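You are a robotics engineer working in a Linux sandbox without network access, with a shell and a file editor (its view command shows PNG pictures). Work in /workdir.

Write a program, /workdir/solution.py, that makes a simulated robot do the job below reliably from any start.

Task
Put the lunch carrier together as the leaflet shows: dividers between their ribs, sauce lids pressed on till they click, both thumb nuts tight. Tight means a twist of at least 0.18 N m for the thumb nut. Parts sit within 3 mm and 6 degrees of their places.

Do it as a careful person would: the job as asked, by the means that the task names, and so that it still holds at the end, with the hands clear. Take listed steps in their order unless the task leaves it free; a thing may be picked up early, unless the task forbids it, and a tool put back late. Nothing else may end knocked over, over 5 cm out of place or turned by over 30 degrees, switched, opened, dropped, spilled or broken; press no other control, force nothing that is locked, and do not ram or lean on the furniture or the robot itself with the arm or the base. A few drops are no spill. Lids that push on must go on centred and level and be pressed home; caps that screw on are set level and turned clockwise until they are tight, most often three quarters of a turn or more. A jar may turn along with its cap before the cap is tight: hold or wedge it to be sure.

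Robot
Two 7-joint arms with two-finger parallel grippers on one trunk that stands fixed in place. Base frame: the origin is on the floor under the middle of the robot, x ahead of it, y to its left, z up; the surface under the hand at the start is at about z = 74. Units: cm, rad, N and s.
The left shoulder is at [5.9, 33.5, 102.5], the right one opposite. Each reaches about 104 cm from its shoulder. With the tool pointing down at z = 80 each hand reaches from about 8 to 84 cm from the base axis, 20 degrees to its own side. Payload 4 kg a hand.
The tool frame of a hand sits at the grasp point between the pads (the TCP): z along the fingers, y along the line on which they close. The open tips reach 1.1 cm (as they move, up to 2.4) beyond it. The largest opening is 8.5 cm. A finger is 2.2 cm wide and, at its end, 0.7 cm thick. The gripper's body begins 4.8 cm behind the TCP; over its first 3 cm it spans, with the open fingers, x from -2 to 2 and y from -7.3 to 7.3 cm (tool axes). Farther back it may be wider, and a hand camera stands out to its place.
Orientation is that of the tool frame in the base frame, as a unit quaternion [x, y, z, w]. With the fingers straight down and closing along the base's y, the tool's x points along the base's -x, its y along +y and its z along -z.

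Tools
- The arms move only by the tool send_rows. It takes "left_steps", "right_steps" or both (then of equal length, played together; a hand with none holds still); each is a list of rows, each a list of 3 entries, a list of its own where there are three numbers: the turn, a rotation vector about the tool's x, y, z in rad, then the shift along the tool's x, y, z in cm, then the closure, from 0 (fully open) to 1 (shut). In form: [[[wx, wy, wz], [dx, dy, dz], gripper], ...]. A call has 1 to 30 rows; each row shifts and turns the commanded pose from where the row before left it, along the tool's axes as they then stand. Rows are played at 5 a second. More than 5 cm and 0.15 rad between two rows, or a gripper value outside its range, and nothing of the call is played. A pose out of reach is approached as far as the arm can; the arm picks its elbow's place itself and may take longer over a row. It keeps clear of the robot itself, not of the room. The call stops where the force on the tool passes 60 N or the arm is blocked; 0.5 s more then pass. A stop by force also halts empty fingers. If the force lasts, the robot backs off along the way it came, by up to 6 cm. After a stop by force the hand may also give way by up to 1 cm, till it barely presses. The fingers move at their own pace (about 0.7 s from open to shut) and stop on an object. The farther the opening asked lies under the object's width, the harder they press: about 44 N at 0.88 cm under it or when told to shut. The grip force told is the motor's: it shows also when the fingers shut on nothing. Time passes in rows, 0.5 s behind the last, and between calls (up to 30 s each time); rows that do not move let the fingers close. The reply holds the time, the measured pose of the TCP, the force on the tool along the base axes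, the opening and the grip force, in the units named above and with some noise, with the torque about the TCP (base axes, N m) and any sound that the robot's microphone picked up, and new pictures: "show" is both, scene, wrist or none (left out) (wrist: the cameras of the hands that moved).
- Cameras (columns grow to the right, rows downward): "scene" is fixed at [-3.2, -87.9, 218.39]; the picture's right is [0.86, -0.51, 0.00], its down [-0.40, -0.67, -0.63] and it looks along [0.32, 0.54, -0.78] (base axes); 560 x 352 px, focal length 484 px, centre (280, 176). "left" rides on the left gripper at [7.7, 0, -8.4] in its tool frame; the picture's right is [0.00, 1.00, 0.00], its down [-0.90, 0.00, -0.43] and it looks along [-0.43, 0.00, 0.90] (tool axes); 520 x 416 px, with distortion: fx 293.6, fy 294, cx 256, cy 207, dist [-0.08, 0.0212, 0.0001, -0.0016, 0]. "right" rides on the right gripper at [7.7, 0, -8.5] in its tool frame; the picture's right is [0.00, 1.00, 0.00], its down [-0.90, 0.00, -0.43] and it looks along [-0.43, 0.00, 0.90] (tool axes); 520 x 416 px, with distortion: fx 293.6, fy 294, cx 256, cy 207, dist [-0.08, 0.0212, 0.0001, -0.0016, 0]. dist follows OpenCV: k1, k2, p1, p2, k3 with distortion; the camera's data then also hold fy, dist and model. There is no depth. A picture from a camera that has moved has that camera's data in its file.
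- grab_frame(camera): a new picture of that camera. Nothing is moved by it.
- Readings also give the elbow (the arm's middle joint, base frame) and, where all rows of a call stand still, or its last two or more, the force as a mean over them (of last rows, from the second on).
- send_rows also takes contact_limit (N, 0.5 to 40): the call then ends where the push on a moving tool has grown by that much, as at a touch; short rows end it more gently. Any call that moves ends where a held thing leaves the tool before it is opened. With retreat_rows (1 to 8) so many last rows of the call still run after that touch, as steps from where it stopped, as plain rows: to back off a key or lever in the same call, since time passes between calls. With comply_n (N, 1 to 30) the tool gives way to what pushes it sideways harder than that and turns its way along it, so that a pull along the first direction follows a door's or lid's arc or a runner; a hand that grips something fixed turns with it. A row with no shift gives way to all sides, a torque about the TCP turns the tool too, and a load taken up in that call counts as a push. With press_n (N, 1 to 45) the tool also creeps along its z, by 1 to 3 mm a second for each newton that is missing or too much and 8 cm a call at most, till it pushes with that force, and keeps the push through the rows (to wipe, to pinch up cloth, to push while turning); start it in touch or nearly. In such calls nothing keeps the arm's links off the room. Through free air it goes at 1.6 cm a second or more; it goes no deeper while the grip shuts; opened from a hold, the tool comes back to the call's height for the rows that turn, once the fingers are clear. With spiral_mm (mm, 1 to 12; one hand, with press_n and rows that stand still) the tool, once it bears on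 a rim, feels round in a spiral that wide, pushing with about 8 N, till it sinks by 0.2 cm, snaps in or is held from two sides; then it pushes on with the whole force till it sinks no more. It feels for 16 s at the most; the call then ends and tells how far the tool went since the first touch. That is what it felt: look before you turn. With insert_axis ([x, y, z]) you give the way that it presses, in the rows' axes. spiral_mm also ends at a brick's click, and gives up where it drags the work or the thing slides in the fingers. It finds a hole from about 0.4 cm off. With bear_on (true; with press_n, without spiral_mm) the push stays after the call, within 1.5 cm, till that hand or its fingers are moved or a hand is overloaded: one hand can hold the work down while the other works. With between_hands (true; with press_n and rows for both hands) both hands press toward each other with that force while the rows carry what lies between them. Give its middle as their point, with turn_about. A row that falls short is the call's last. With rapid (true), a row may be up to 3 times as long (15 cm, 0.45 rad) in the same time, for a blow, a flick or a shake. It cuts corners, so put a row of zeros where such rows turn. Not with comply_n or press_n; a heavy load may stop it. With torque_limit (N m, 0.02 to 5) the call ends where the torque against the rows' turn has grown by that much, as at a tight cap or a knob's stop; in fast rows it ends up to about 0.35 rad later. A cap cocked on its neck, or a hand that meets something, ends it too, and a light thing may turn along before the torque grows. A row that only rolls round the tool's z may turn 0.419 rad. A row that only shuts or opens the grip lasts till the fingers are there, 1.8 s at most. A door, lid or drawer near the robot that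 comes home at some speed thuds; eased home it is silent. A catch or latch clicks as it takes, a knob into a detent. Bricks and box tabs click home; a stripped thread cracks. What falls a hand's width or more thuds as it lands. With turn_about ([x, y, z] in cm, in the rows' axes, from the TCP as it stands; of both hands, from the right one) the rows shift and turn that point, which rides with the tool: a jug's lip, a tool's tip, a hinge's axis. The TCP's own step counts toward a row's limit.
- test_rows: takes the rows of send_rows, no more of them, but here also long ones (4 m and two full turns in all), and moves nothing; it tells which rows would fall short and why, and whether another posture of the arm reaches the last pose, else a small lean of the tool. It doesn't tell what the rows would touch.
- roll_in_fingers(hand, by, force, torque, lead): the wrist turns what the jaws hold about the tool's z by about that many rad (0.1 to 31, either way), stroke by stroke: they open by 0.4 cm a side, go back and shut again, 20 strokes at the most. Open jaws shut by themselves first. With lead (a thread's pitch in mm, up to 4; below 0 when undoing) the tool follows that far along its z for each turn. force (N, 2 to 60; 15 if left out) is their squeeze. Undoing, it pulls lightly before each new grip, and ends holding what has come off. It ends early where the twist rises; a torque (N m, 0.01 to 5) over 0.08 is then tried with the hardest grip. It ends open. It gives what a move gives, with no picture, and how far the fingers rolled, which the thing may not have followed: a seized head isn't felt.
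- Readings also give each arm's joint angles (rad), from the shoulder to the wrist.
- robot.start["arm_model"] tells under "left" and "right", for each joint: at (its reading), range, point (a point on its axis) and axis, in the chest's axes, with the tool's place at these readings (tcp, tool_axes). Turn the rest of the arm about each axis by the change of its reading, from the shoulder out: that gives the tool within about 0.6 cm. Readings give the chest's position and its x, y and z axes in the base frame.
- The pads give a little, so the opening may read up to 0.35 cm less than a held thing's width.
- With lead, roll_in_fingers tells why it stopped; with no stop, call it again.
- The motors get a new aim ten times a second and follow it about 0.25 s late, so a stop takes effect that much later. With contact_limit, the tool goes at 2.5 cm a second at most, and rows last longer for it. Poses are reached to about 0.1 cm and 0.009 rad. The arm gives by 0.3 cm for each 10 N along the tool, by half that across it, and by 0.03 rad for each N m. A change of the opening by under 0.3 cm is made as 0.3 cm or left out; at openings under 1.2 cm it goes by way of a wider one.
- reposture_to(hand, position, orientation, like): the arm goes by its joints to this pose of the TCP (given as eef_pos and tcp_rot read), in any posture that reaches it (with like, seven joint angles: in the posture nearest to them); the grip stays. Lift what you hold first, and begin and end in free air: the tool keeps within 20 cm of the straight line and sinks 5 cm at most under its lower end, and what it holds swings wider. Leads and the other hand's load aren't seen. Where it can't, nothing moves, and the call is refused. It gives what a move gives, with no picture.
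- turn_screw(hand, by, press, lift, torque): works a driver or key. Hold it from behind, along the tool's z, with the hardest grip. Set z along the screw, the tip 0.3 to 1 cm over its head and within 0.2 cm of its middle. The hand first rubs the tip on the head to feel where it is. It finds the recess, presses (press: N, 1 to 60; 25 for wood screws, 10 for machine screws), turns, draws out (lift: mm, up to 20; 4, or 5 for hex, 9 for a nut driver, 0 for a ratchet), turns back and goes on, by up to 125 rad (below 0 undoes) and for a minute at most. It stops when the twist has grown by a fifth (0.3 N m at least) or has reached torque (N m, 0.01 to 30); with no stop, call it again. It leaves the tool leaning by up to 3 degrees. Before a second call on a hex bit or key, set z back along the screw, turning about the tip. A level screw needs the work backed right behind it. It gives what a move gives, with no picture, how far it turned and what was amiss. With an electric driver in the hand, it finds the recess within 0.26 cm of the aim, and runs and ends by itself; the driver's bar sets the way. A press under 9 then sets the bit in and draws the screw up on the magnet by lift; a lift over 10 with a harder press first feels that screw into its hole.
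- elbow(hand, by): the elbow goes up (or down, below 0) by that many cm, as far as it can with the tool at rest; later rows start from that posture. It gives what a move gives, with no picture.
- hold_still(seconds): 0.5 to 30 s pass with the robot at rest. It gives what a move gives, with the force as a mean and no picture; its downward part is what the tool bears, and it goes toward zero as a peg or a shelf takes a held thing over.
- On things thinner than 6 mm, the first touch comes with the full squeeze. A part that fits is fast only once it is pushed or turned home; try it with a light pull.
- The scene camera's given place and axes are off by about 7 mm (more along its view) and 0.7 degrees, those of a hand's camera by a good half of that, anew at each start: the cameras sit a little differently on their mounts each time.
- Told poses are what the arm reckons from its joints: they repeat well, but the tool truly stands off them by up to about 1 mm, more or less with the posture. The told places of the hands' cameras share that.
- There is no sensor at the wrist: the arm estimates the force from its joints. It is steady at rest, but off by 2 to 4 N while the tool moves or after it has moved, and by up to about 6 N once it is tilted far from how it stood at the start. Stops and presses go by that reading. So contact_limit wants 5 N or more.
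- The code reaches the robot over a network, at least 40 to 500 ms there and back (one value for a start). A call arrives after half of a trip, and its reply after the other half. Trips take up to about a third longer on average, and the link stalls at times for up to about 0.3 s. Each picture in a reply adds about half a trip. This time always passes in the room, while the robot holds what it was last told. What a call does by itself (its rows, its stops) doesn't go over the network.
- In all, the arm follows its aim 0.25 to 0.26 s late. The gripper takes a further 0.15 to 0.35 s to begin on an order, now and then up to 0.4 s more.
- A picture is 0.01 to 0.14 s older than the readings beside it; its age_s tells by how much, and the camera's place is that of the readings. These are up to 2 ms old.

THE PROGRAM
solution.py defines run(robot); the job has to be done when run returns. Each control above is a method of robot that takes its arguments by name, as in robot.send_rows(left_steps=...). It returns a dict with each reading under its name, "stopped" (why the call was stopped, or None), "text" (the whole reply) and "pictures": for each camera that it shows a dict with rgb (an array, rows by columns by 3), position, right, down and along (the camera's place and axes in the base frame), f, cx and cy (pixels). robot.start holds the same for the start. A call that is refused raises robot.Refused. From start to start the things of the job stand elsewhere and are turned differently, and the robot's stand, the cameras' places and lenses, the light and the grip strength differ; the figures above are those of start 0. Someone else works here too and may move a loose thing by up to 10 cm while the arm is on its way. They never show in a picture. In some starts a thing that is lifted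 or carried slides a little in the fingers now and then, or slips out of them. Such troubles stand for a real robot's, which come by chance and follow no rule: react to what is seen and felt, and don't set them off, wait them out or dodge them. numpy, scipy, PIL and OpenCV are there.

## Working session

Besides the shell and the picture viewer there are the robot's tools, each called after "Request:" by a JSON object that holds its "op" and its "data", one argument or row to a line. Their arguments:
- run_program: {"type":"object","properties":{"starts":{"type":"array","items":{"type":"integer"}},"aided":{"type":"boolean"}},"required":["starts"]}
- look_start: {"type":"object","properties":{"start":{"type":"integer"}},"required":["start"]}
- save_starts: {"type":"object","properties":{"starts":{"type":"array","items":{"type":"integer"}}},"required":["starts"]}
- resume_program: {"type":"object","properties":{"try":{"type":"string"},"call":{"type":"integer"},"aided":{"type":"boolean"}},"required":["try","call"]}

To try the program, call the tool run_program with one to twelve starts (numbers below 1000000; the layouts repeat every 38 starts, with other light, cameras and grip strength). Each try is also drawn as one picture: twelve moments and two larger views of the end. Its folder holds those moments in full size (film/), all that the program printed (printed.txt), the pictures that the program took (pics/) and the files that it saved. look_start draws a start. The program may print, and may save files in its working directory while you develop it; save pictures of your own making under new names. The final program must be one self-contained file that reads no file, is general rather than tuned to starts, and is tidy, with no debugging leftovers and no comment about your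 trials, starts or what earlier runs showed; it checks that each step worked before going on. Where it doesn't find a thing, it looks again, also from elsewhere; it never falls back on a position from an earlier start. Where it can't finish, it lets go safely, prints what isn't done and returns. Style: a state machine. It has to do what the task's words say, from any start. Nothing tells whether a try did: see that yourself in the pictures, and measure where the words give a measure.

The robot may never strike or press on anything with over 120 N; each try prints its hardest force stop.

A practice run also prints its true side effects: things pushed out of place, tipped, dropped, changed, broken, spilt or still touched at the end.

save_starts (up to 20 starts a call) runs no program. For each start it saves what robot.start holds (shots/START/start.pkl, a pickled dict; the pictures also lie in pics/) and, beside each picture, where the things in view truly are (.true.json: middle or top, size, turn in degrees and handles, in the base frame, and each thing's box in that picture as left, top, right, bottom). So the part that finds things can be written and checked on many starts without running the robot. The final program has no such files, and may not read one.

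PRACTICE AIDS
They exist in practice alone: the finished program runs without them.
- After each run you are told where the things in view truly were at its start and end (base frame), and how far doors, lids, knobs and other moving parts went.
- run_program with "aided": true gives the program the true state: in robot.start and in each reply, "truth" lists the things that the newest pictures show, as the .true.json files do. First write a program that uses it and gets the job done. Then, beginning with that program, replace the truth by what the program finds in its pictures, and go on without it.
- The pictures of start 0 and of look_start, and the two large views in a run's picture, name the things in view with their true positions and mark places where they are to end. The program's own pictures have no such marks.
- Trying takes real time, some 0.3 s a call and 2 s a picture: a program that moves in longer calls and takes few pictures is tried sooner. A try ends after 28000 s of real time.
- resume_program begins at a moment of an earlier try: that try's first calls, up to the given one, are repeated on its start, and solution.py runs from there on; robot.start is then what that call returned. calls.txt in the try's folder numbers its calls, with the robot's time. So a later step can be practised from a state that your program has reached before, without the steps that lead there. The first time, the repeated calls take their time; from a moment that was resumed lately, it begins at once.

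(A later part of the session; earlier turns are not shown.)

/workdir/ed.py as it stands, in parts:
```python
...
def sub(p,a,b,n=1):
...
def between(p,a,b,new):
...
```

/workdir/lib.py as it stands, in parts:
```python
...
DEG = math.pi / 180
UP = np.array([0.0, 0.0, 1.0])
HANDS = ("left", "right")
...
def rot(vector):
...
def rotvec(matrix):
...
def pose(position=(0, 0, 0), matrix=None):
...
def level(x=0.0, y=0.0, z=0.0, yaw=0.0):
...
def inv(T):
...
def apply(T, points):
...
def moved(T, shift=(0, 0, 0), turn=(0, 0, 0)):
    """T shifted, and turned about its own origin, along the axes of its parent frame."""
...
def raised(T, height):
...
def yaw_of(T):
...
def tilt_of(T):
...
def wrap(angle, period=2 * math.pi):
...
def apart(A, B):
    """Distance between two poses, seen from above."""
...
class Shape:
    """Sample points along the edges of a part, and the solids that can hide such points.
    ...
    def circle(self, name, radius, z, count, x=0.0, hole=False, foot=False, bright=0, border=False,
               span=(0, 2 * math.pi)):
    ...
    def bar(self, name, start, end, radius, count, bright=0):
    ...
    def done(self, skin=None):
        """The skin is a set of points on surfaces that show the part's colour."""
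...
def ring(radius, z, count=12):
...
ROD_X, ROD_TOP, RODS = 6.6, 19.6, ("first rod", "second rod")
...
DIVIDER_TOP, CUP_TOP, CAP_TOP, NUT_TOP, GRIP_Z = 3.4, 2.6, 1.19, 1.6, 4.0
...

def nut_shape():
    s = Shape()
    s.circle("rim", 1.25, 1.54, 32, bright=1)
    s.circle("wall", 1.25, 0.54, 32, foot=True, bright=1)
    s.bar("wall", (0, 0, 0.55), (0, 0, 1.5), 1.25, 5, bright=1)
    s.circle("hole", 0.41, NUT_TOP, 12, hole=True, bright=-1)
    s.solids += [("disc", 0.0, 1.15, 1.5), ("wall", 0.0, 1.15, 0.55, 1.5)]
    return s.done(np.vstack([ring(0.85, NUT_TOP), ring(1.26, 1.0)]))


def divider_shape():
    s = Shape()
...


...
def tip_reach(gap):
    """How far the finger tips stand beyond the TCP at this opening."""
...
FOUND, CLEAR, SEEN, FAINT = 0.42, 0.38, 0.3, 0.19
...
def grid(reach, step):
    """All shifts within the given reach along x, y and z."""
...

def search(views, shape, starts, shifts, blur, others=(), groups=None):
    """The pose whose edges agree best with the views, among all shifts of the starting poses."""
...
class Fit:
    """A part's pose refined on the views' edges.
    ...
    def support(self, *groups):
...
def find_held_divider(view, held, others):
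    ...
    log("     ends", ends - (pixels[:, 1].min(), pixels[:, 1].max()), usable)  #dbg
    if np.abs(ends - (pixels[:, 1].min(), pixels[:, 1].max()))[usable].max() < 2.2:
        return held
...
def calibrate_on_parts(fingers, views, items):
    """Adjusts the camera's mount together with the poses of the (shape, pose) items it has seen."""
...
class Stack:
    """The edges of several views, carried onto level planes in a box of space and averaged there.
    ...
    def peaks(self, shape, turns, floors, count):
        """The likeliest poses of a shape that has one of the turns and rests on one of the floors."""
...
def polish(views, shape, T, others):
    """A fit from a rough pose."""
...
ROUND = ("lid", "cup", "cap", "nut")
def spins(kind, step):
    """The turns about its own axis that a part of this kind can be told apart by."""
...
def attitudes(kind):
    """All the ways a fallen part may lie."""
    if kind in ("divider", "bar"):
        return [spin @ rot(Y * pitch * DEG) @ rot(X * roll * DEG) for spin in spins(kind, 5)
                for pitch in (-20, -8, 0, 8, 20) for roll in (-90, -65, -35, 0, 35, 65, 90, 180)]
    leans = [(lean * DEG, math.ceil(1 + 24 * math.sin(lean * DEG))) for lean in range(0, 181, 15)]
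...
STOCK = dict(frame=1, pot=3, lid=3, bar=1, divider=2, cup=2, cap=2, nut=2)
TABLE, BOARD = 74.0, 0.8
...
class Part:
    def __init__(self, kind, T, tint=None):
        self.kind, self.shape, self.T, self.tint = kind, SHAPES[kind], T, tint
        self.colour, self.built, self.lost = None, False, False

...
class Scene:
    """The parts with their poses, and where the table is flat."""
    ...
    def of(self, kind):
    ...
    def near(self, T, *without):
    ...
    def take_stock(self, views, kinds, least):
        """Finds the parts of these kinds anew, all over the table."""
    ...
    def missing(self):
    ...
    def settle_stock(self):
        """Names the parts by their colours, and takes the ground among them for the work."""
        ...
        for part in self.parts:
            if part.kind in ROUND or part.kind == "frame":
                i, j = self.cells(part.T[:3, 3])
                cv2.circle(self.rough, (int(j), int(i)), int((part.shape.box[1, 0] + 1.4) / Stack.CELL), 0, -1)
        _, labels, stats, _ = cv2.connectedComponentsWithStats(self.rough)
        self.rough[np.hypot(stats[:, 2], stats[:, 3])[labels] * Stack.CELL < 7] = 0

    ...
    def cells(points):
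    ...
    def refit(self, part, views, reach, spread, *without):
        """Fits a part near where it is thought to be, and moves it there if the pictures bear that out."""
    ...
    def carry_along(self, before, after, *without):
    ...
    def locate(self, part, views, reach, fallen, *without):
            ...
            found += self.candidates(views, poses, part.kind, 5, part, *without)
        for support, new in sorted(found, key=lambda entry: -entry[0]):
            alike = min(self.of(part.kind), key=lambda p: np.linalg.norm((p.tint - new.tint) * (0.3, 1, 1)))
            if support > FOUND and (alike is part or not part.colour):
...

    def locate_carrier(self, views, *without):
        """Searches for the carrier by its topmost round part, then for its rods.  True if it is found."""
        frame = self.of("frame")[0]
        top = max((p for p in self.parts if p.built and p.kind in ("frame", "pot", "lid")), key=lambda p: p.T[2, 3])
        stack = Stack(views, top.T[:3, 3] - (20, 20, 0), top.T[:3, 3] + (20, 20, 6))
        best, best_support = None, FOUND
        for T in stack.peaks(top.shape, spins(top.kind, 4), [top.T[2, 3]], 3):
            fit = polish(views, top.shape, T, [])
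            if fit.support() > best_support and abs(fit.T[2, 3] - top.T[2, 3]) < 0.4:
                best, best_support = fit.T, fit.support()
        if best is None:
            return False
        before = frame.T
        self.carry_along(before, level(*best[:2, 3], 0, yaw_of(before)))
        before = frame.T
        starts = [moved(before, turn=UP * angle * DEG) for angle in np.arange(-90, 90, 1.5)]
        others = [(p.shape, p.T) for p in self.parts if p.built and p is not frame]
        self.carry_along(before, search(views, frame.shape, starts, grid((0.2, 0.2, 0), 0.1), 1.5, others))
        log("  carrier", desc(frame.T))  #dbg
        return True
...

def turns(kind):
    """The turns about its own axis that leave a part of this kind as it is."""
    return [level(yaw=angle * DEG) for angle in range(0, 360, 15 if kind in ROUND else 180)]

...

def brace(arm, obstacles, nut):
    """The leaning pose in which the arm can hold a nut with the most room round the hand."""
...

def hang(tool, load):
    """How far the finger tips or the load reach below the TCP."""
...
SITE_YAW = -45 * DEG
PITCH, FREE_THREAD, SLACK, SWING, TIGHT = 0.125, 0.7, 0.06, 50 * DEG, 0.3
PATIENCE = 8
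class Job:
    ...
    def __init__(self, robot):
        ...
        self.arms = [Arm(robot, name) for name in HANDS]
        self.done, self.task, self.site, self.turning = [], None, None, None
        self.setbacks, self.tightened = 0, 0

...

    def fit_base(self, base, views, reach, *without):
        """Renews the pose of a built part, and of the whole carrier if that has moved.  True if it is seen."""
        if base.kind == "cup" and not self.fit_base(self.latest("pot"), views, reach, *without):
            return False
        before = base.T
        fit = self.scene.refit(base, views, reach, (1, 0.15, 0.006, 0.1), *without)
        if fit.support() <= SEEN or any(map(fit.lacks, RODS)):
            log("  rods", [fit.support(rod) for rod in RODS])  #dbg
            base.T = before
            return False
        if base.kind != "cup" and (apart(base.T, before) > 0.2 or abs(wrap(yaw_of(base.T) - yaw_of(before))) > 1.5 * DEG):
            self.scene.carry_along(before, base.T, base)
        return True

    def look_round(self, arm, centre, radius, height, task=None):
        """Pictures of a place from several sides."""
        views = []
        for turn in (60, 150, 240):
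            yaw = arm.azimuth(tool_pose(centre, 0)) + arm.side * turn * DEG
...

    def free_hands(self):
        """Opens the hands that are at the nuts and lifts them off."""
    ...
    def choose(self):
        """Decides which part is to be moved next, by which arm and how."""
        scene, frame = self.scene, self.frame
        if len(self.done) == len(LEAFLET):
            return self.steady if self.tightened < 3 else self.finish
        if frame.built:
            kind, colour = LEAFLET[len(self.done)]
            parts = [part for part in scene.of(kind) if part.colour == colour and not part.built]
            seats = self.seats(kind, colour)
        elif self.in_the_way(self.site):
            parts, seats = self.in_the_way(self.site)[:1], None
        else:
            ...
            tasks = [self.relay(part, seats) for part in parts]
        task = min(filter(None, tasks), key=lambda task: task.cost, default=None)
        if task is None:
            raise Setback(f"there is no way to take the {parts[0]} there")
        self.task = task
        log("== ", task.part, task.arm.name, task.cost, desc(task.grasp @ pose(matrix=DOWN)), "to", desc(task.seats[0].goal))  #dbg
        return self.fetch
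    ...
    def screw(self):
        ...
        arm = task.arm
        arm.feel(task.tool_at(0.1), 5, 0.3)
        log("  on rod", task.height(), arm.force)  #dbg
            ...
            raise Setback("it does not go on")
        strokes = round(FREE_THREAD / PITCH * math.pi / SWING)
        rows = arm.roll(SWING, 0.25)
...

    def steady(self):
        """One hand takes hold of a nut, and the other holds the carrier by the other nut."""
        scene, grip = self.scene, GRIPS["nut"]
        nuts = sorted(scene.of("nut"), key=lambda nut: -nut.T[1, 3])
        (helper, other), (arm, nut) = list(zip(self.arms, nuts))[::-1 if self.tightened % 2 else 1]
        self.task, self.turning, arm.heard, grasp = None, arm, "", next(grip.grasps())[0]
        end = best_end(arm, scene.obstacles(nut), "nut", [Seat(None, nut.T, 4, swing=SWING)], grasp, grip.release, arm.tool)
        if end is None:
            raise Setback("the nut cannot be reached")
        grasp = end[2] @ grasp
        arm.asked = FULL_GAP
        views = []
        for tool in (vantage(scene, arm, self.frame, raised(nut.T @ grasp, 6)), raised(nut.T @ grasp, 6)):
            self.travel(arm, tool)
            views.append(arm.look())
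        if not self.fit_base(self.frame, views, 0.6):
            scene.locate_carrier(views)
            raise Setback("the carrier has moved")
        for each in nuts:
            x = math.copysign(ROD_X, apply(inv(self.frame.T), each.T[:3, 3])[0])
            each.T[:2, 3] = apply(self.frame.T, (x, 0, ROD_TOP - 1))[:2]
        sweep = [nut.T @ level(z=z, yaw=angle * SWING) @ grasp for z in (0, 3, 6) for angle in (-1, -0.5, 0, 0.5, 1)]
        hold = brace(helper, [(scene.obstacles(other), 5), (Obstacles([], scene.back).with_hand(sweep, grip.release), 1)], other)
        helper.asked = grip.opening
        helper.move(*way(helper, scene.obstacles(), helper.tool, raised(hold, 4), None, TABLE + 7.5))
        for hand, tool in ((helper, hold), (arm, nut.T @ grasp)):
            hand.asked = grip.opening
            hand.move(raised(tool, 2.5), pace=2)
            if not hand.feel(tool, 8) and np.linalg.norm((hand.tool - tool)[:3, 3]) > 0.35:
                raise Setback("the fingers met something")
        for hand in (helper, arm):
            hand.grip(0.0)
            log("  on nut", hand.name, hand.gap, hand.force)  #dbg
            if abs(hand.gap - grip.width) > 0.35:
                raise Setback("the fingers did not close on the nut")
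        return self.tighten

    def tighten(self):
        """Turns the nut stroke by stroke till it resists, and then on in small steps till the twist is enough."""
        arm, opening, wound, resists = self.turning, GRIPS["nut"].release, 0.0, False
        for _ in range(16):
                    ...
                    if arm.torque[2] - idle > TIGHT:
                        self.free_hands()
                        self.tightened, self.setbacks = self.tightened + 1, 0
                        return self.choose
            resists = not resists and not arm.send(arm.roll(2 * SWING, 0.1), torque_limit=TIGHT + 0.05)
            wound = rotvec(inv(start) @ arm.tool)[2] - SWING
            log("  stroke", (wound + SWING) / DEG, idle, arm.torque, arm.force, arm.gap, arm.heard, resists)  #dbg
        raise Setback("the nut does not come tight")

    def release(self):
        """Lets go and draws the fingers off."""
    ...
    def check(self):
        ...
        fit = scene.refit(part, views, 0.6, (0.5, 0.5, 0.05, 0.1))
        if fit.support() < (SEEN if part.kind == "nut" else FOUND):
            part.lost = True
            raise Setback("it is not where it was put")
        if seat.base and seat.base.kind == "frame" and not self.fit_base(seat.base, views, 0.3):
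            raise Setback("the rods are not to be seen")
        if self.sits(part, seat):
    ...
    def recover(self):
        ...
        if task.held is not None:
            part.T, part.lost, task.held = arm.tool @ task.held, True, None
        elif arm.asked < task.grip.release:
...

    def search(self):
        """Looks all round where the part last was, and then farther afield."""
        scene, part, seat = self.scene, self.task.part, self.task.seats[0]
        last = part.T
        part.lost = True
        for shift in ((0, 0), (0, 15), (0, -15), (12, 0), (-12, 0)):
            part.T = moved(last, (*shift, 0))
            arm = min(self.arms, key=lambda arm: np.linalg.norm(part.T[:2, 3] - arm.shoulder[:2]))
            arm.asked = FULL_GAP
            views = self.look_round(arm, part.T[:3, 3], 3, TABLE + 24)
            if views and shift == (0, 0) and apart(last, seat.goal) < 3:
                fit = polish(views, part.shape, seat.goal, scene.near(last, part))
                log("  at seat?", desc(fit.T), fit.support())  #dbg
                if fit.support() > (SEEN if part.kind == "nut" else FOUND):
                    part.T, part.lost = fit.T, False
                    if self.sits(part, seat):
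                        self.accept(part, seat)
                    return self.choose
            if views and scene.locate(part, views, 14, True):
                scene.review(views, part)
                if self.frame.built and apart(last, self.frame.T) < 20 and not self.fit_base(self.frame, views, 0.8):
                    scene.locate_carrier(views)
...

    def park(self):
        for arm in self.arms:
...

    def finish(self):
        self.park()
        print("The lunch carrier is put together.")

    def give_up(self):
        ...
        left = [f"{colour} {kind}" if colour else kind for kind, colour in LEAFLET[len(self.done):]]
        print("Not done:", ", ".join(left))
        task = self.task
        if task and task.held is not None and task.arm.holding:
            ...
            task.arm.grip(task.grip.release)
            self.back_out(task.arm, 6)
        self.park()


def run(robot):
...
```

```bash
cd /workdir && cat surv.py; cat t8.py | head -40; cat ed.py; cat exp/r.py; cat ver.py
```

```text
from fits import *
import time
def load(d):
    r=Run(d); info=pickle.load(open(r.d+'/lens.pk','rb')); r.lens={h:info[h] for h in HANDS}
    views=[];fing={}
    for h in HANDS:
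        cam=None;vs=[]
        for (c,hh),m in sorted(r.meta.items()):
            if hh!=h: continue
            if not vs:
                rgb=cv2.imread(f'{r.d}/pics/000_{h}.png')[:,:,::-1].copy(); cam=Camera(dict(info[h],rgb=rgb))
                v=View(cam,rgb,m['tool'],m['gap']); v.call=c; v.hand=h
            else: v=r.view(c,h,cam)
            vs.append(v)
        fing[h]=finger_view(vs); s=calibrate_on_fingers(fing[h]); fing[h].sup=s; views+=vs
    truth=[(kind_of(t['name']),level(t['centre'][0],t['centre'][1],t['foot_top_z'][0],t['yaw']*DEG),t['name'],t['tilt']) for t in info['truth'] if kind_of(t['name'])]
    return views,fing,truth
ALL=[f'013_start{k}' for k in (2,4,6,8,11,15,18,20,22,26,34,35)]
from fits import *
# errors of all logged fits against truth
import sys
def truth_of(v,kind,T):
    ts=[t for t in (v.truth or []) if kind_of(t['name'])==kind]
    if not ts: return None
    mid=apply(T,UP*SHAPES[kind].box[1,2]/2)
    return min(ts,key=lambda t:np.linalg.norm(np.array(t['centre'])-mid))
if __name__=='__main__':
  r=Run(sys.argv[1])
  for f in r.fits:
    if f['kind'] not in sys.argv[2].split(','): continue
    m=r.bycall[f['views'][-1][0]]
    class V: truth=m['truth']
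    t=truth_of(V,f['kind'],f['T'])
    if t is None: continue
    mid=apply(f['T'],UP*SHAPES[f['kind']].box[1,2]/2); e=mid-np.array(t['centre'])
    loc=apply(inv(m['tool']),mid)
    print(f['call'],f['kind'],len(f['views']),'held' if np.linalg.norm(loc)<3.5 and m['gap']<5 else '    ','err(base)',e,'err(tool)',m['tool'][:3,:3].T@e,'tilt',round(tilt_of(f['T'])/DEG,1),t.get('tilt'),t['size'])
B,C,D,E,F,G,H=['/workdir/src/'+n+'.py' for n in 'b_shapes c_edges d_fit e_find f_arm g_plan h_job'.split()]
def sub(p,a,b,n=1):
    s=open(p).read(); assert s.count(a)>=1,(p,a); open(p,'w').write(s.replace(a,b) if n==0 else s.replace(a,b,n))
def between(p,a,b,new):
    s=open(p).read(); i=s.index(a); j=s.index(b,i+1) if b else len(s); open(p,'w').write(s[:i]+new+s[j:])
def main(robot):
    job,_=restore(robot,'/workdir/runs/'+DEV['ck'].replace(':','/ck_')+'.pk')
    for arm in job.arms: arm.read(robot.start)
    job.setbacks=0; job.turning=getattr(job,"turning",None)
    if not hasattr(job,'tightened'):
        job.tightened=0
        if job.task and job.task.part.kind=='nut': job.task.seats=job.seats('nut',None); job.task.seat=job.task.seats[0]
    job.run(getattr(job,DEV['state']))
"""last seen true place of each part relative to the frame"""
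from fits import *
for d in sorted(glob.glob(f'runs/{sys.argv[1]}_start*')):
    seen={}
    for m in rd(d+'/views.pk'):
        T=m['truth'] or []; fr=[x for x in T if 'frame' in x['name']]
        if not fr: continue
        F=level(*fr[0]['centre'][:2],74,fr[0]['yaw']*DEG)
        for x in T:
            k=kind_of(x['name'])
            if not k or k=='frame': continue
            p=apply(inv(F),x['centre'])
            if np.hypot(*p[:2])>8: continue
            nom={'pot':[(0,0,3.23+i*5.77) for i in range(3)],'lid':[(0,0,5.42+i*5.77) for i in range(3)],'divider':[(0,0,2.53+i*5.77) for i in range(2)],'cup':[(s*2.4,0,13.7) for s in(1,-1)],'cap':[(s*2.4,0,15.12) for s in(1,-1)],'bar':[(0,0,20.15)],'nut':[(s*6.6,0,18.92) for s in(1,-1)]}[k]
            e=p-np.array(nom); i=np.linalg.norm(e,axis=1).argmin()
            if np.linalg.norm(e[i])<1.5: seen[k,i]=(np.hypot(*e[i][:2]),e[i][2],x['tilt'],0 if k in ROUND else abs(wrap((x['yaw']-fr[0]['yaw'])*DEG,math.pi))/DEG)
    print(d[9:],len(seen),' '.join(f"{k}{i}:{a:.2f}/{z:+.1f}"+(f"/t{t}" if t>1 else '')+(f"/y{y:.0f}" if y>2.5 else '') for (k,i),(a,z,t,y) in seen.items() if a>.17 or abs(z)>.12 or t>1 or y>2.5))
```

```bash
cd /workdir && cp -r src src_024 && cat > e1.py <<'EOF'
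from ed import *
between(B,'def nut_shape','def divider_shape','''def nut_shape():
    s = Shape()
    s.circle("rim", 1.25, 1.54, 32, border=True)
    s.circle("wall", 1.25, 0.54, 32, foot=True, border=True)
    s.bar("wall", (0, 0, 0.55), (0, 0, 1.5), 1.25, 5)
    s.solids += [("disc", 0.0, 1.15, 1.5), ("wall", 0.0, 1.15, 0.55, 1.5)]
    return s.done(np.vstack([ring(0.85, NUT_TOP), ring(1.26, 1.0)]))


''')
sub(D,'[usable].max() < 2.2:','[usable].max() < (2.2 if usable.all() else 5.5):')
sub(E,'''    if kind in ("divider", "bar"):
        return [spin @ rot(Y * pitch * DEG) @ rot(X * roll * DEG) for spin in spins(kind, 5)
                for pitch in (-20, -8, 0, 8, 20) for roll in (-90, -65, -35, 0, 35, 65, 90, 180)]''',
'''    if kind in ("divider", "bar"):
        return [spin @ rot(Y * pitch * DEG) @ rot(X * roll * DEG) for spin in spins(kind, 5)
                for pitch in (-20, -8, 0, 8, 20) for roll in (-90, -65, -35, 0, 35, 65, 90)]''')
sub(E,'self.colour, self.built, self.lost = None, False, False','self.colour, self.built, self.lost, self.fallen = None, False, False, False')
sub(E,'''            if part.kind in ROUND or part.kind == "frame":
                i, j = self.cells(part.T[:3, 3])
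                cv2.circle(self.rough, (int(j), int(i)), int((part.shape.box[1, 0] + 1.4) / Stack.CELL), 0, -1)
''','''            if part.kind in ROUND or part.kind == "frame":
                own = cv2.convexHull(self.cells(apply(part.T, part.shape.balls))[::-1].T.astype(np.int32))
                cv2.fillConvexPoly(self.rough, own, 0)
                cv2.polylines(self.rough, [own], True, 0, round(2.0 / Stack.CELL))
''')
sub(E,'for support, new in sorted(found, key=lambda entry: -entry[0]):\n            alike','for support, new in sorted(found, key=lambda entry: 0.12 * (tilt_of(entry[1].T) > 30 * DEG) - entry[0]):\n            alike')
between(E,'    def locate_carrier',None,'''    def locate_carrier(self, views, *without):
        """Searches for the carrier by its topmost large part, then for its rods.  True if it is found."""
        frame = self.of("frame")[0]
        top = max((p for p in self.parts if p.built and p.shape.box[1, 0] > 5), key=lambda p: p.T[2, 3])
        stack = Stack(views, top.T[:3, 3] - (20, 20, 0), top.T[:3, 3] + (20, 20, 6))
        fits = [polish(views, top.shape, T, []) for T in stack.peaks(top.shape, spins(top.kind, 4), [top.T[2, 3]], 3)]
        fits = [fit for fit in fits if fit.support() > CLEAR and abs(fit.T[2, 3] - top.T[2, 3]) < 0.4]
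        if not fits:
            return False
        found = max(fits, key=Fit.support).T
        turn = 0.0 if top.kind in ROUND else wrap(yaw_of(found) - yaw_of(top.T), math.pi)
        self.carry_along(top.T, level(*found[:3, 3], yaw_of(top.T) + turn))
        if top.kind != "bar":
            starts = [moved(frame.T, turn=UP * angle * DEG) for angle in np.arange(-90, 90, 1.5)]
            others = [(p.shape, p.T) for p in self.parts if p.built and p is not frame]
            self.carry_along(frame.T, search(views, frame.shape, starts, grid((0.2, 0.2, 0), 0.1), 1.5, others))
        log("  carrier", desc(frame.T))  #dbg
        return True
''')
between(G,'def brace','def hang','''def over_nut(arm, obstacles, nut):
    """The upright pose from which the arm can turn a nut on its rod to both sides."""
    grasp, seat = next(GRIPS["nut"].grasps())[0], Seat(None, nut.T, 4, swing=SWING)
    end = best_end(arm, obstacles, "nut", [seat], grasp, GRIPS["nut"].release, arm.tool)
    if end is None:
        raise Setback("the nut cannot be reached")
    return nut.T @ end[2] @ grasp


def brace(arm, obstacles, other_hand, nut):
    """The leaning pose in which the arm can hold a nut with the most room round the hand."""
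    best = None
    for yaw, lean in itertools.product(range(0, 360, 15), (-35, -25, 25, 35)):
        tool = tool_pose(nut.T[:3, 3] + UP, yaw * DEG, lean * DEG) @ level(z=1.1 - tip_reach(GRIPS["nut"].width))
        if arm.reaches(tool, 0.5) and arm.reaches(raised(tool, 5)):
            room = min(min(5 * obstacles.clearance(T, 4.0), other_hand.clearance(T, 4.0))
                       for T in (tool, raised(tool, 2.5), raised(tool, 5)))
            merit = min(room, 3.0) - 0.1 * arm.effort(arm.tool, tool, 100, 1.0)
            if room > 0.2 and (best is None or merit > best[0]):
                best = merit, tool
    if best is None:
        raise Setback("the other hand cannot hold the carrier")
    log("  brace", best[0], desc(best[1] @ pose(matrix=DOWN)))  #dbg
    return best[1]


''')
sub(G,'''

def turns(kind):''','''
SWING = 50 * DEG


def turns(kind):''')
sub(H,'PITCH, FREE_THREAD, SLACK, SWING, TIGHT = 0.125, 0.7, 0.06, 50 * DEG, 0.3','PITCH, FREE_THREAD, SLACK = 0.125, 0.73, 0.06\nFIRM, TIGHT, CAGE = 0.2, 0.3, 3.1')
sub(H,'''        self.done, self.task, self.site, self.turning = [], None, None, None
        self.setbacks, self.tightened = 0, 0''','''        self.done, self.task, self.site = [], None, None
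        self.setbacks, self.rounds, self.tight = 0, 0, False''')
between(H,'    def fit_base','    def look_round','''    def fit_base(self, base, views, reach, *without):
        """Renews the pose of a built part, and with it that of the whole carrier.  True if it is seen."""
        # A cup, and the rods' tips over the bar, are too small to be found without the part round them.
        for guide in [part for part in self.done if (base.kind, part.kind) in (("cup", "pot"), ("frame", "bar"))][-1:]:
            if not self.fit_base(guide, views, reach, *without):
                return False
            reach = min(reach, 0.4)
        before = base.T
        fit = self.scene.refit(base, views, reach, (1, 0.15, 0.006, 0.1), *without)
        if fit.support() <= SEEN or any(map(fit.lacks, RODS)):
            log("  rods", [fit.support(rod) for rod in RODS])  #dbg
            base.T = before
            return False
        if base.kind != "cup":
            self.scene.carry_along(before, base.T, base)
        return True

''')
between(H,'    def free_hands','    # ----','''    def roles(self):
        """The hand and the nut that hold the carrier in this round, and the hand and the nut that turn."""
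        pairs = list(zip(self.arms, sorted(self.scene.of("nut"), key=lambda nut: -nut.T[1, 3])))
        return pairs[::-1] if self.rounds % 2 else pairs

    def free_hands(self):
        """Opens the hands that are at the nuts and lifts them off, the upright one first."""
        for arm in sorted(self.arms, key=lambda arm: arm.tool[2, 2]):
            if apart(arm.tool, self.frame.T) < 10 and arm.tool[2, 3] < TABLE + ROD_TOP + 5:
                arm.grip(GRIPS["nut"].opening)
                self.back_out(arm, 6)

''')
sub(H,'''        scene, frame = self.scene, self.frame
        if len(self.done) == len(LEAFLET):
            return self.steady if self.tightened < 3 else self.finish
''','''        scene, frame, self.task = self.scene, self.frame, None
        if len(self.done) == len(LEAFLET):
            return self.finish if self.tight else self.steady
''')
sub(H,'''            seats = self.seats(kind, colour)
        elif self.in_the_way(self.site):
            parts, seats = self.in_the_way(self.site)[:1], None''','''            parts, seats = [part for part in parts if part.fallen] or parts, self.seats(kind, colour)
        elif self.in_the_way(self.site):
            parts, seats = self.in_the_way(self.site)[:1], []''')
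sub(H,'''        task = min(filter(None, tasks), key=lambda task: task.cost, default=None)
        if task is None:
            raise Setback(f"there is no way to take the {parts[0]} there")
        self.task = task
''','''        self.task = task = min(filter(None, tasks), key=lambda task: task.cost, default=Task(scene, [], parts[0], seats))
        if task.arm is None:
            raise Setback("there is no way to take it to its place")
''')
between(H,'        arm.feel(task.tool_at(0.1), 5, 0.3)','        strokes = round','''        for shift in (np.zeros(3), *ring(0.15, 0.0, 6)):
            if shift.any():
                arm.settle(moved(task.tool_at(task.height() + 0.4), shift))
            arm.feel(moved(task.tool_at(0.1), shift), 5, 0.3)
            log("  on rod", task.height(), arm.force)  #dbg
            if task.height() < task.seat.entry - 0.35:
                break
        if not 0.2 < task.height() < task.seat.entry - 0.35:
            raise Setback("it does not go on")
''')
between(H,'    def steady','    def release','''    def steady(self):
        """Looks where the nuts are, from over the one that is to be turned."""
        scene, bar, (arm, nut) = self.scene, self.latest("bar"), self.roles()[1]
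        over, views = raised(over_nut(arm, scene.obstacles(nut), nut), 6), []
        arm.asked = FULL_GAP
        for tool in (vantage(scene, arm, bar, over), over):
            self.travel(arm, tool)
            views.append(arm.look())
        if not self.fit_base(bar, views, 1.2):
            scene.locate_carrier(views)
            raise Setback("the carrier has moved")
        for nut in scene.of("nut"):
            x = math.copysign(ROD_X, apply(inv(bar.T), nut.T[:3, 3])[0])
            nut.T[:2, 3] = apply(bar.T, x * X)[:2]
        return self.take_hold

    def take_hold(self):
        """Brings one hand to hold the carrier by a nut, and then the other hand to the other nut.

        A nut that is tight already is only fenced in by the fingers, as a squeeze could turn it back.
        """
        scene, grip = self.scene, GRIPS["nut"]
        (helper, held), (arm, nut) = self.roles()
        turning = over_nut(arm, scene.obstacles(nut), nut)
        sweep = [moved(turning, UP * z, UP * share * SWING) for z in (0, 3, 6) for share in (-1, -0.5, 0, 0.5, 1)]
        other_hand = Obstacles([], scene.back).with_hand([arm.tool, *sweep], grip.release)
        hold = brace(helper, scene.obstacles(held), other_hand, held)
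        for hand, still, tool in ((helper, arm, hold), (arm, helper, turning)):
            hand.grip(grip.opening)
            obstacles = scene.obstacles().with_hand([still.tool], still.gap)
            hand.move(*way(hand, obstacles, hand.tool, raised(tool, 2.2), None, TABLE + 7.5), pace=3)
            if not hand.feel(tool, 8) and np.linalg.norm((hand.tool - tool)[:3, 3]) > 0.35:
                raise Setback("the fingers met something")
            if hand is helper:
                helper.grip(0.0 if self.rounds < 2 else CAGE)
                log("  holds", hand.name, hand.gap, hand.force)  #dbg
                if not grip.width - 0.35 < helper.gap < CAGE + 0.2:
                    raise Setback("the fingers did not close on the nut")
        return self.tighten

    def tighten(self):
        """Turns the nut stroke by stroke till it resists, and then on in small steps till the twist is enough.

        The nuts take turns till one of them is found to have stayed tight.
        """
        (arm, _), grip = self.roles()[1], GRIPS["nut"]
        wound, run, resists, twists = 0.0, 0.0, False, []
        for _ in range(16):
            arm.asked = grip.release
            arm.send(arm.rest() + arm.roll(-SWING - wound - 0.1, 0.33) + arm.roll(0.1, 0.1) + arm.rest(2))
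            start, idle = arm.tool, arm.torque[2]
            arm.grip(0.0)
            if abs(arm.gap - grip.width) > 0.35:
                raise Setback("the fingers did not close on the nut")
            for step in (0.08, 0.06, 0.06, 0.06, 0.06, 0.08, 0.1, 0.1) * resists:
                arm.send(arm.roll(step, step) + arm.rest(2))
                twists.append(arm.torque[2] - idle)
                log("  twist", twists[-1], arm.heard)  #dbg
                # Weak fingers slip over the knurl first, so several firm twists count as well.
                if twists[-1] > TIGHT or sum(twist > FIRM for twist in twists) >= 5:
                    self.rounds, self.setbacks = self.rounds + 1, 0
                    self.tight = self.rounds >= (3 if run < 40 * DEG else 5)
                    return self.finish if self.tight else self.take_hold
            stroke = not resists
            resists = stroke and not arm.send(arm.roll(2 * SWING, 0.1), torque_limit=TIGHT + 0.05)
            wound = rotvec(inv(start) @ arm.tool)[2] - SWING
            run += stroke * (wound + SWING)
            log("  stroke", (wound + SWING) / DEG, idle, arm.torque, arm.force, arm.gap, arm.heard, resists)  #dbg
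        raise Setback("the nut does not come tight")

''')
sub(H,'''        if fit.support() < (SEEN if part.kind == "nut" else FOUND):
            part.lost = True
            raise Setback("it is not where it was put")
        if seat.base and seat.base.kind == "frame" and not self.fit_base(seat.base, views, 0.3):
            raise Setback("the rods are not to be seen")''','''        if fit.support() < (SEEN if part.kind == "nut" else CLEAR):
            raise Setback("it is not where it was put")
        base = self.latest("bar") if part.kind == "nut" and seat.base else seat.base
        if seat.base is self.frame and not (self.fit_base(base, views, 0.5) or scene.locate_carrier(views)):
            raise Setback("the carrier is not to be seen")''')
sub(H,'''            self.free_hands()
            return self.choose
        arm, part = task.arm, task.part
''','''            self.free_hands()
            return self.choose
        arm, part = task.arm, task.part
        if arm is None:
            return self.search
''')
sub(H,'part.T, part.lost, task.held = arm.tool @ task.held, True, None','part.T, part.fallen, task.held = arm.tool @ task.held, True, None')
between(H,'    def search','    def park','''    def search(self):
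        """Looks all round where the part last was, and then farther afield."""
        scene, part = self.scene, self.task.part
        last, part.lost = part.T, True
        for shift in ((0, 0), (0, 15), (0, -15), (12, 0), (-12, 0)):
            part.T = moved(last, (*shift, 0))
            arm = min(self.arms, key=lambda arm: np.linalg.norm(part.T[:2, 3] - arm.shoulder[:2]))
            arm.asked = FULL_GAP
            views = self.look_round(arm, part.T[:3, 3], 3, TABLE + 24)
            if not views:
                continue
            if self.frame.built and apart(part.T, self.frame.T) < 12 and not self.fit_base(self.frame, views, 0.8):
                scene.locate_carrier(views)
            if self.is_seated(part, views) or scene.locate(part, views, 14, True):
                scene.review(views, part)
                return self.choose
        part.T = last
        print(f"The {part} is not to be found.")
        return self.give_up

''')
sub(H,'''    def roles(self):''','''    def is_seated(self, part, views):
        """True if the pictures show the sought part at or close to its seat.  If it sits well, it is accepted."""
        for seat in self.task.seats[:1]:
            if apart(part.T, seat.goal) < 8:
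                fit = polish(views, part.shape, seat.goal, self.scene.near(seat.goal, part))
                log("  at seat?", desc(fit.T), fit.support())  #dbg
                if fit.support() > (SEEN if part.kind == "nut" else FOUND):
                    part.T, part.lost = fit.T, False
                    if self.sits(part, seat):
                        self.accept(part, seat)
        return not part.lost

    def roles(self):''')
sub(H,'''    def finish(self):
        self.park()''','''    def finish(self):
        self.free_hands()
        self.park()''')
sub(H,'''        print("Not done:", ", ".join(left))
''','''        print("Not done:", ", ".join(left + ["tightening the nuts"] * (not self.tight)) or "clearing the hands")
''')
sub(H,'''            self.back_out(task.arm, 6)
        self.park()''','''            self.back_out(task.arm, 6)
        elif not left:
            self.free_hands()
        self.park()''')
EOF
python e1.py && python build.py && python -c "import lib" && cat > t21.py <<'EOF'
from surv import *
ims=[]
for d in sys.argv[1:]:
    views,fing,truth=load(d); t0=time.time()
    scene=Scene()
    for kinds, least in ((("frame", "pot", "lid"), 0.25), (STOCK, FOUND)):
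        scene.take_stock(views, kinds, least)
        for h in HANDS: calibrate_on_parts(fing[h],[v for v in views if v.hand==h],[(p.shape,p.T) for p in scene.parts])
    errs=[min(apart(p.T,T) for k,T,_,_ in truth if k==p.kind) for p in scene.parts]
    print(d,scene.missing(),'maxerr %.2f'%max(errs),'t %.0f'%(time.time()-t0),flush=True)
    raw=scene.rough.copy(); scene.settle_stock()
    ims.append(cv2.resize(np.dstack([raw*120+scene.rough*135,scene.rough*255,scene.rough*255])[::-1,::-1].astype(np.uint8),None,fx=1.5,fy=1.5))
montage(ims,'/workdir/v/m%s.png'%sys.argv[1][-1],2,1,sys.argv[1:])
EOF
export OMP_NUM_THREADS=1; (python t21.py 013_start{2,4,6,8,11,15} & python t21.py 013_start{18,20,22,26,34,35}; wait)
```

```text
013_start18 [] maxerr 0.37 t 17
013_start2 [] maxerr 0.15 t 19
013_start4 [] maxerr 0.33 t 18
013_start20 [] maxerr 0.14 t 20
013_start6 [] maxerr 0.36 t 16
013_start22 [] maxerr 0.28 t 19
013_start8 [] maxerr 0.51 t 17
013_start26 [] maxerr 0.31 t 19
013_start11 [] maxerr 0.10 t 17
013_start34 [] maxerr 0.40 t 18
013_start15 [] maxerr 0.14 t 19
013_start35 ['cup', 'cap'] maxerr 0.24 t 15Traceback (most recent call last):
  File "/workdir/t21.py", line 11, in <module>
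    raw=scene.rough.copy(); scene.settle_stock()
                            ~~~~~~~~~~~~~~~~~~^^
  File "/workdir/lib.py", line 841, in settle_stock
    orange, yellow = sorted(self.of(kind), key=lambda part: hue(part.tint))
    ^^^^^^^^^^^^^^
ValueError: not enough values to unpack (expected 2, got 1)
```

View /workdir/v/m2.png

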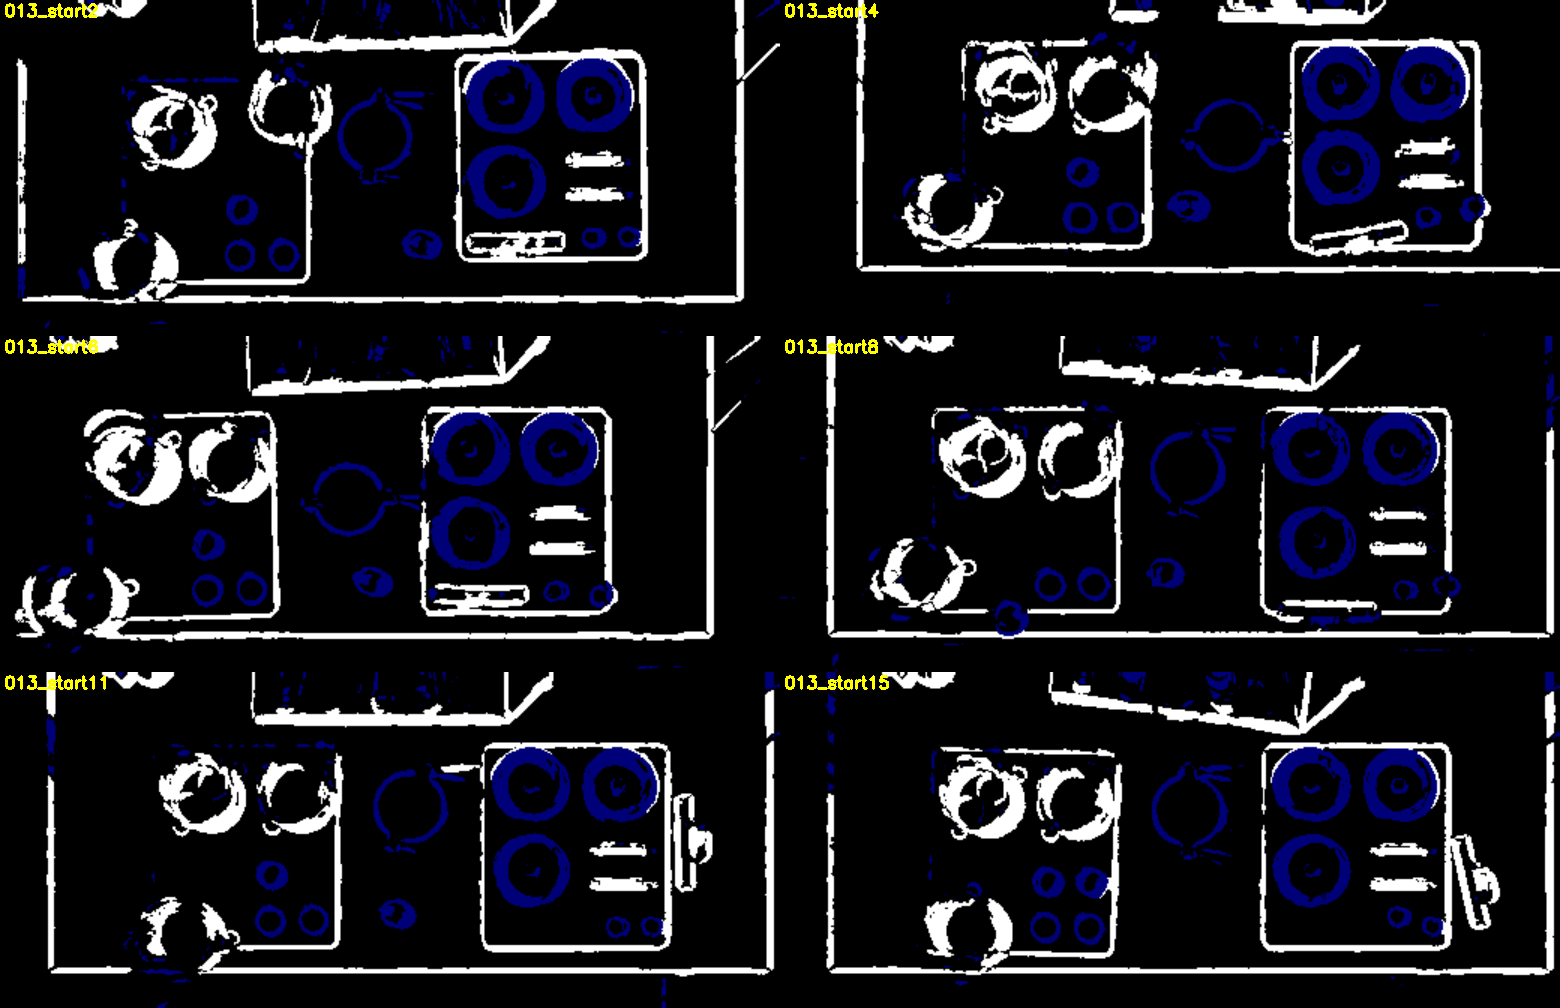

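```bash
cd /workdir
cat > exp/r.py <<'EOF'
def main(robot):
    job,_=restore(robot,'/workdir/runs/'+DEV['ck'].replace(':','/ck_')+'.pk')
    for arm in job.arms: arm.read(robot.start)
    job.setbacks=0
    if not hasattr(job,'rounds'):
        job.rounds,job.tight=0,False
        for p in job.scene.parts: p.fallen=False
    job.run(getattr(job,DEV['state']))
EOF
grep -n "STATE steady" runs/024_start16/log.txt | head -2; ls runs/024_start16/ck_5[5-9]*; python build.py dev script=r ck=021_start7:520 state=choose
```

```text
649:[570] STATE steady nut 1306.4
666:[604] STATE steady None 1394.4
runs/024_start16/ck_55.pk
runs/024_start16/ck_550.pk
runs/024_start16/ck_563.pk
runs/024_start16/ck_565.pk
runs/024_start16/ck_570.pk
runs/024_start16/ck_582.pk
```

Request:
{"op": "resume_program", "data": {
  "try": "021_start7",
  "call": 520,
  "aided": true
}}

```text
start 7: the program ran to its end; ended at 1466 s after 112 calls; force stops 0; side effects: none; picture: runs/025_start7/film.png
truly, at the start (base frame, cm): lunch carrier frame middle [71.3, 16.3, 83.8], turned -172.0 degrees; blue enamel pot middle [75.8, 34.8, 77.5], turned -44.0 degrees; steel pot lid middle [80.2, -7.9, 75.6], turned -92.0 degrees; pot divider middle [69.3, -22.1, 76.5], turned -92.0 degrees; white enamel pot middle [56.0, 52.1, 77.5], turned 78.0 degrees; steel pot lid middle [79.8, -22.4, 75.6], turned -92.0 degrees; pot divider middle [63.8, -21.9, 76.5], turned -92.0 degrees; red enamel pot middle [75.6, 49.5, 77.5], turned -44.0 degrees; steel pot lid middle [66.4, -7.5, 75.6], turned -92.0 degrees; yellow sauce cup middle [63.0, 38.1, 76.1], turned -89.0 degrees; orange sauce cup middle [57.8, 12.3, 75.3], turned -35.0 degrees; handle bar middle [56.4, -8.7, 77.2],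 turned -92.0 degrees; yellow sauce lid middle [55.6, 30.7, 75.4], turned -179.0 degrees; thumb nut middle [56.8, -21.2, 75.6], turned 178.0 degrees; orange sauce lid middle [55.5, 37.9, 75.4], turned -179.0 degrees; thumb nut middle [56.7, -27.0, 75.6], turned 178.0 degrees
truly, at the end (base frame, cm): lunch carrier frame middle [54.8, 8.1, 83.8], turned 130.0 degrees; blue enamel pot middle [54.9, 8.1, 77.2], turned -49.0 degrees; steel pot lid middle [54.9, 8.1, 90.9], turned -93.0 degrees; pot divider middle [54.8, 8.2, 82.3], turned -50.0 degrees; white enamel pot middle [54.8, 8.2, 83.0], turned 130.0 degrees; steel pot lid middle [54.8, 8.2, 85.2], turned -111.0 degrees; pot divider middle [54.9, 8.1, 76.6], turned -50.0 degrees; red enamel pot middle [54.8, 8.2, 88.7], turned -50.0 degrees; steel pot lid middle [54.9, 8.1, 79.4], turned -85.0 degrees; yellow sauce cup middle [56.5, 6.3, 87.7], turned -51.0 degrees; orange sauce cup middle [53.3, 10.0, 87.7], turned -136.0 degrees; handle bar middle [54.8, 8.1, 94.1], turned -50.0 degrees; yellow sauce lid middle [56.5, 6.3, 89.1], turned -109.0 degrees; thumb nut middle [59.1, 3.1, 92.9], turned 2.0 degrees; orange sauce lid middle [53.3, 10.0, 89.1], turned -106.0 degrees; enamel pot board middle [67.4, 42.1, 74.4], turned -89.0 degrees
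The lunch carrier is put together.
```

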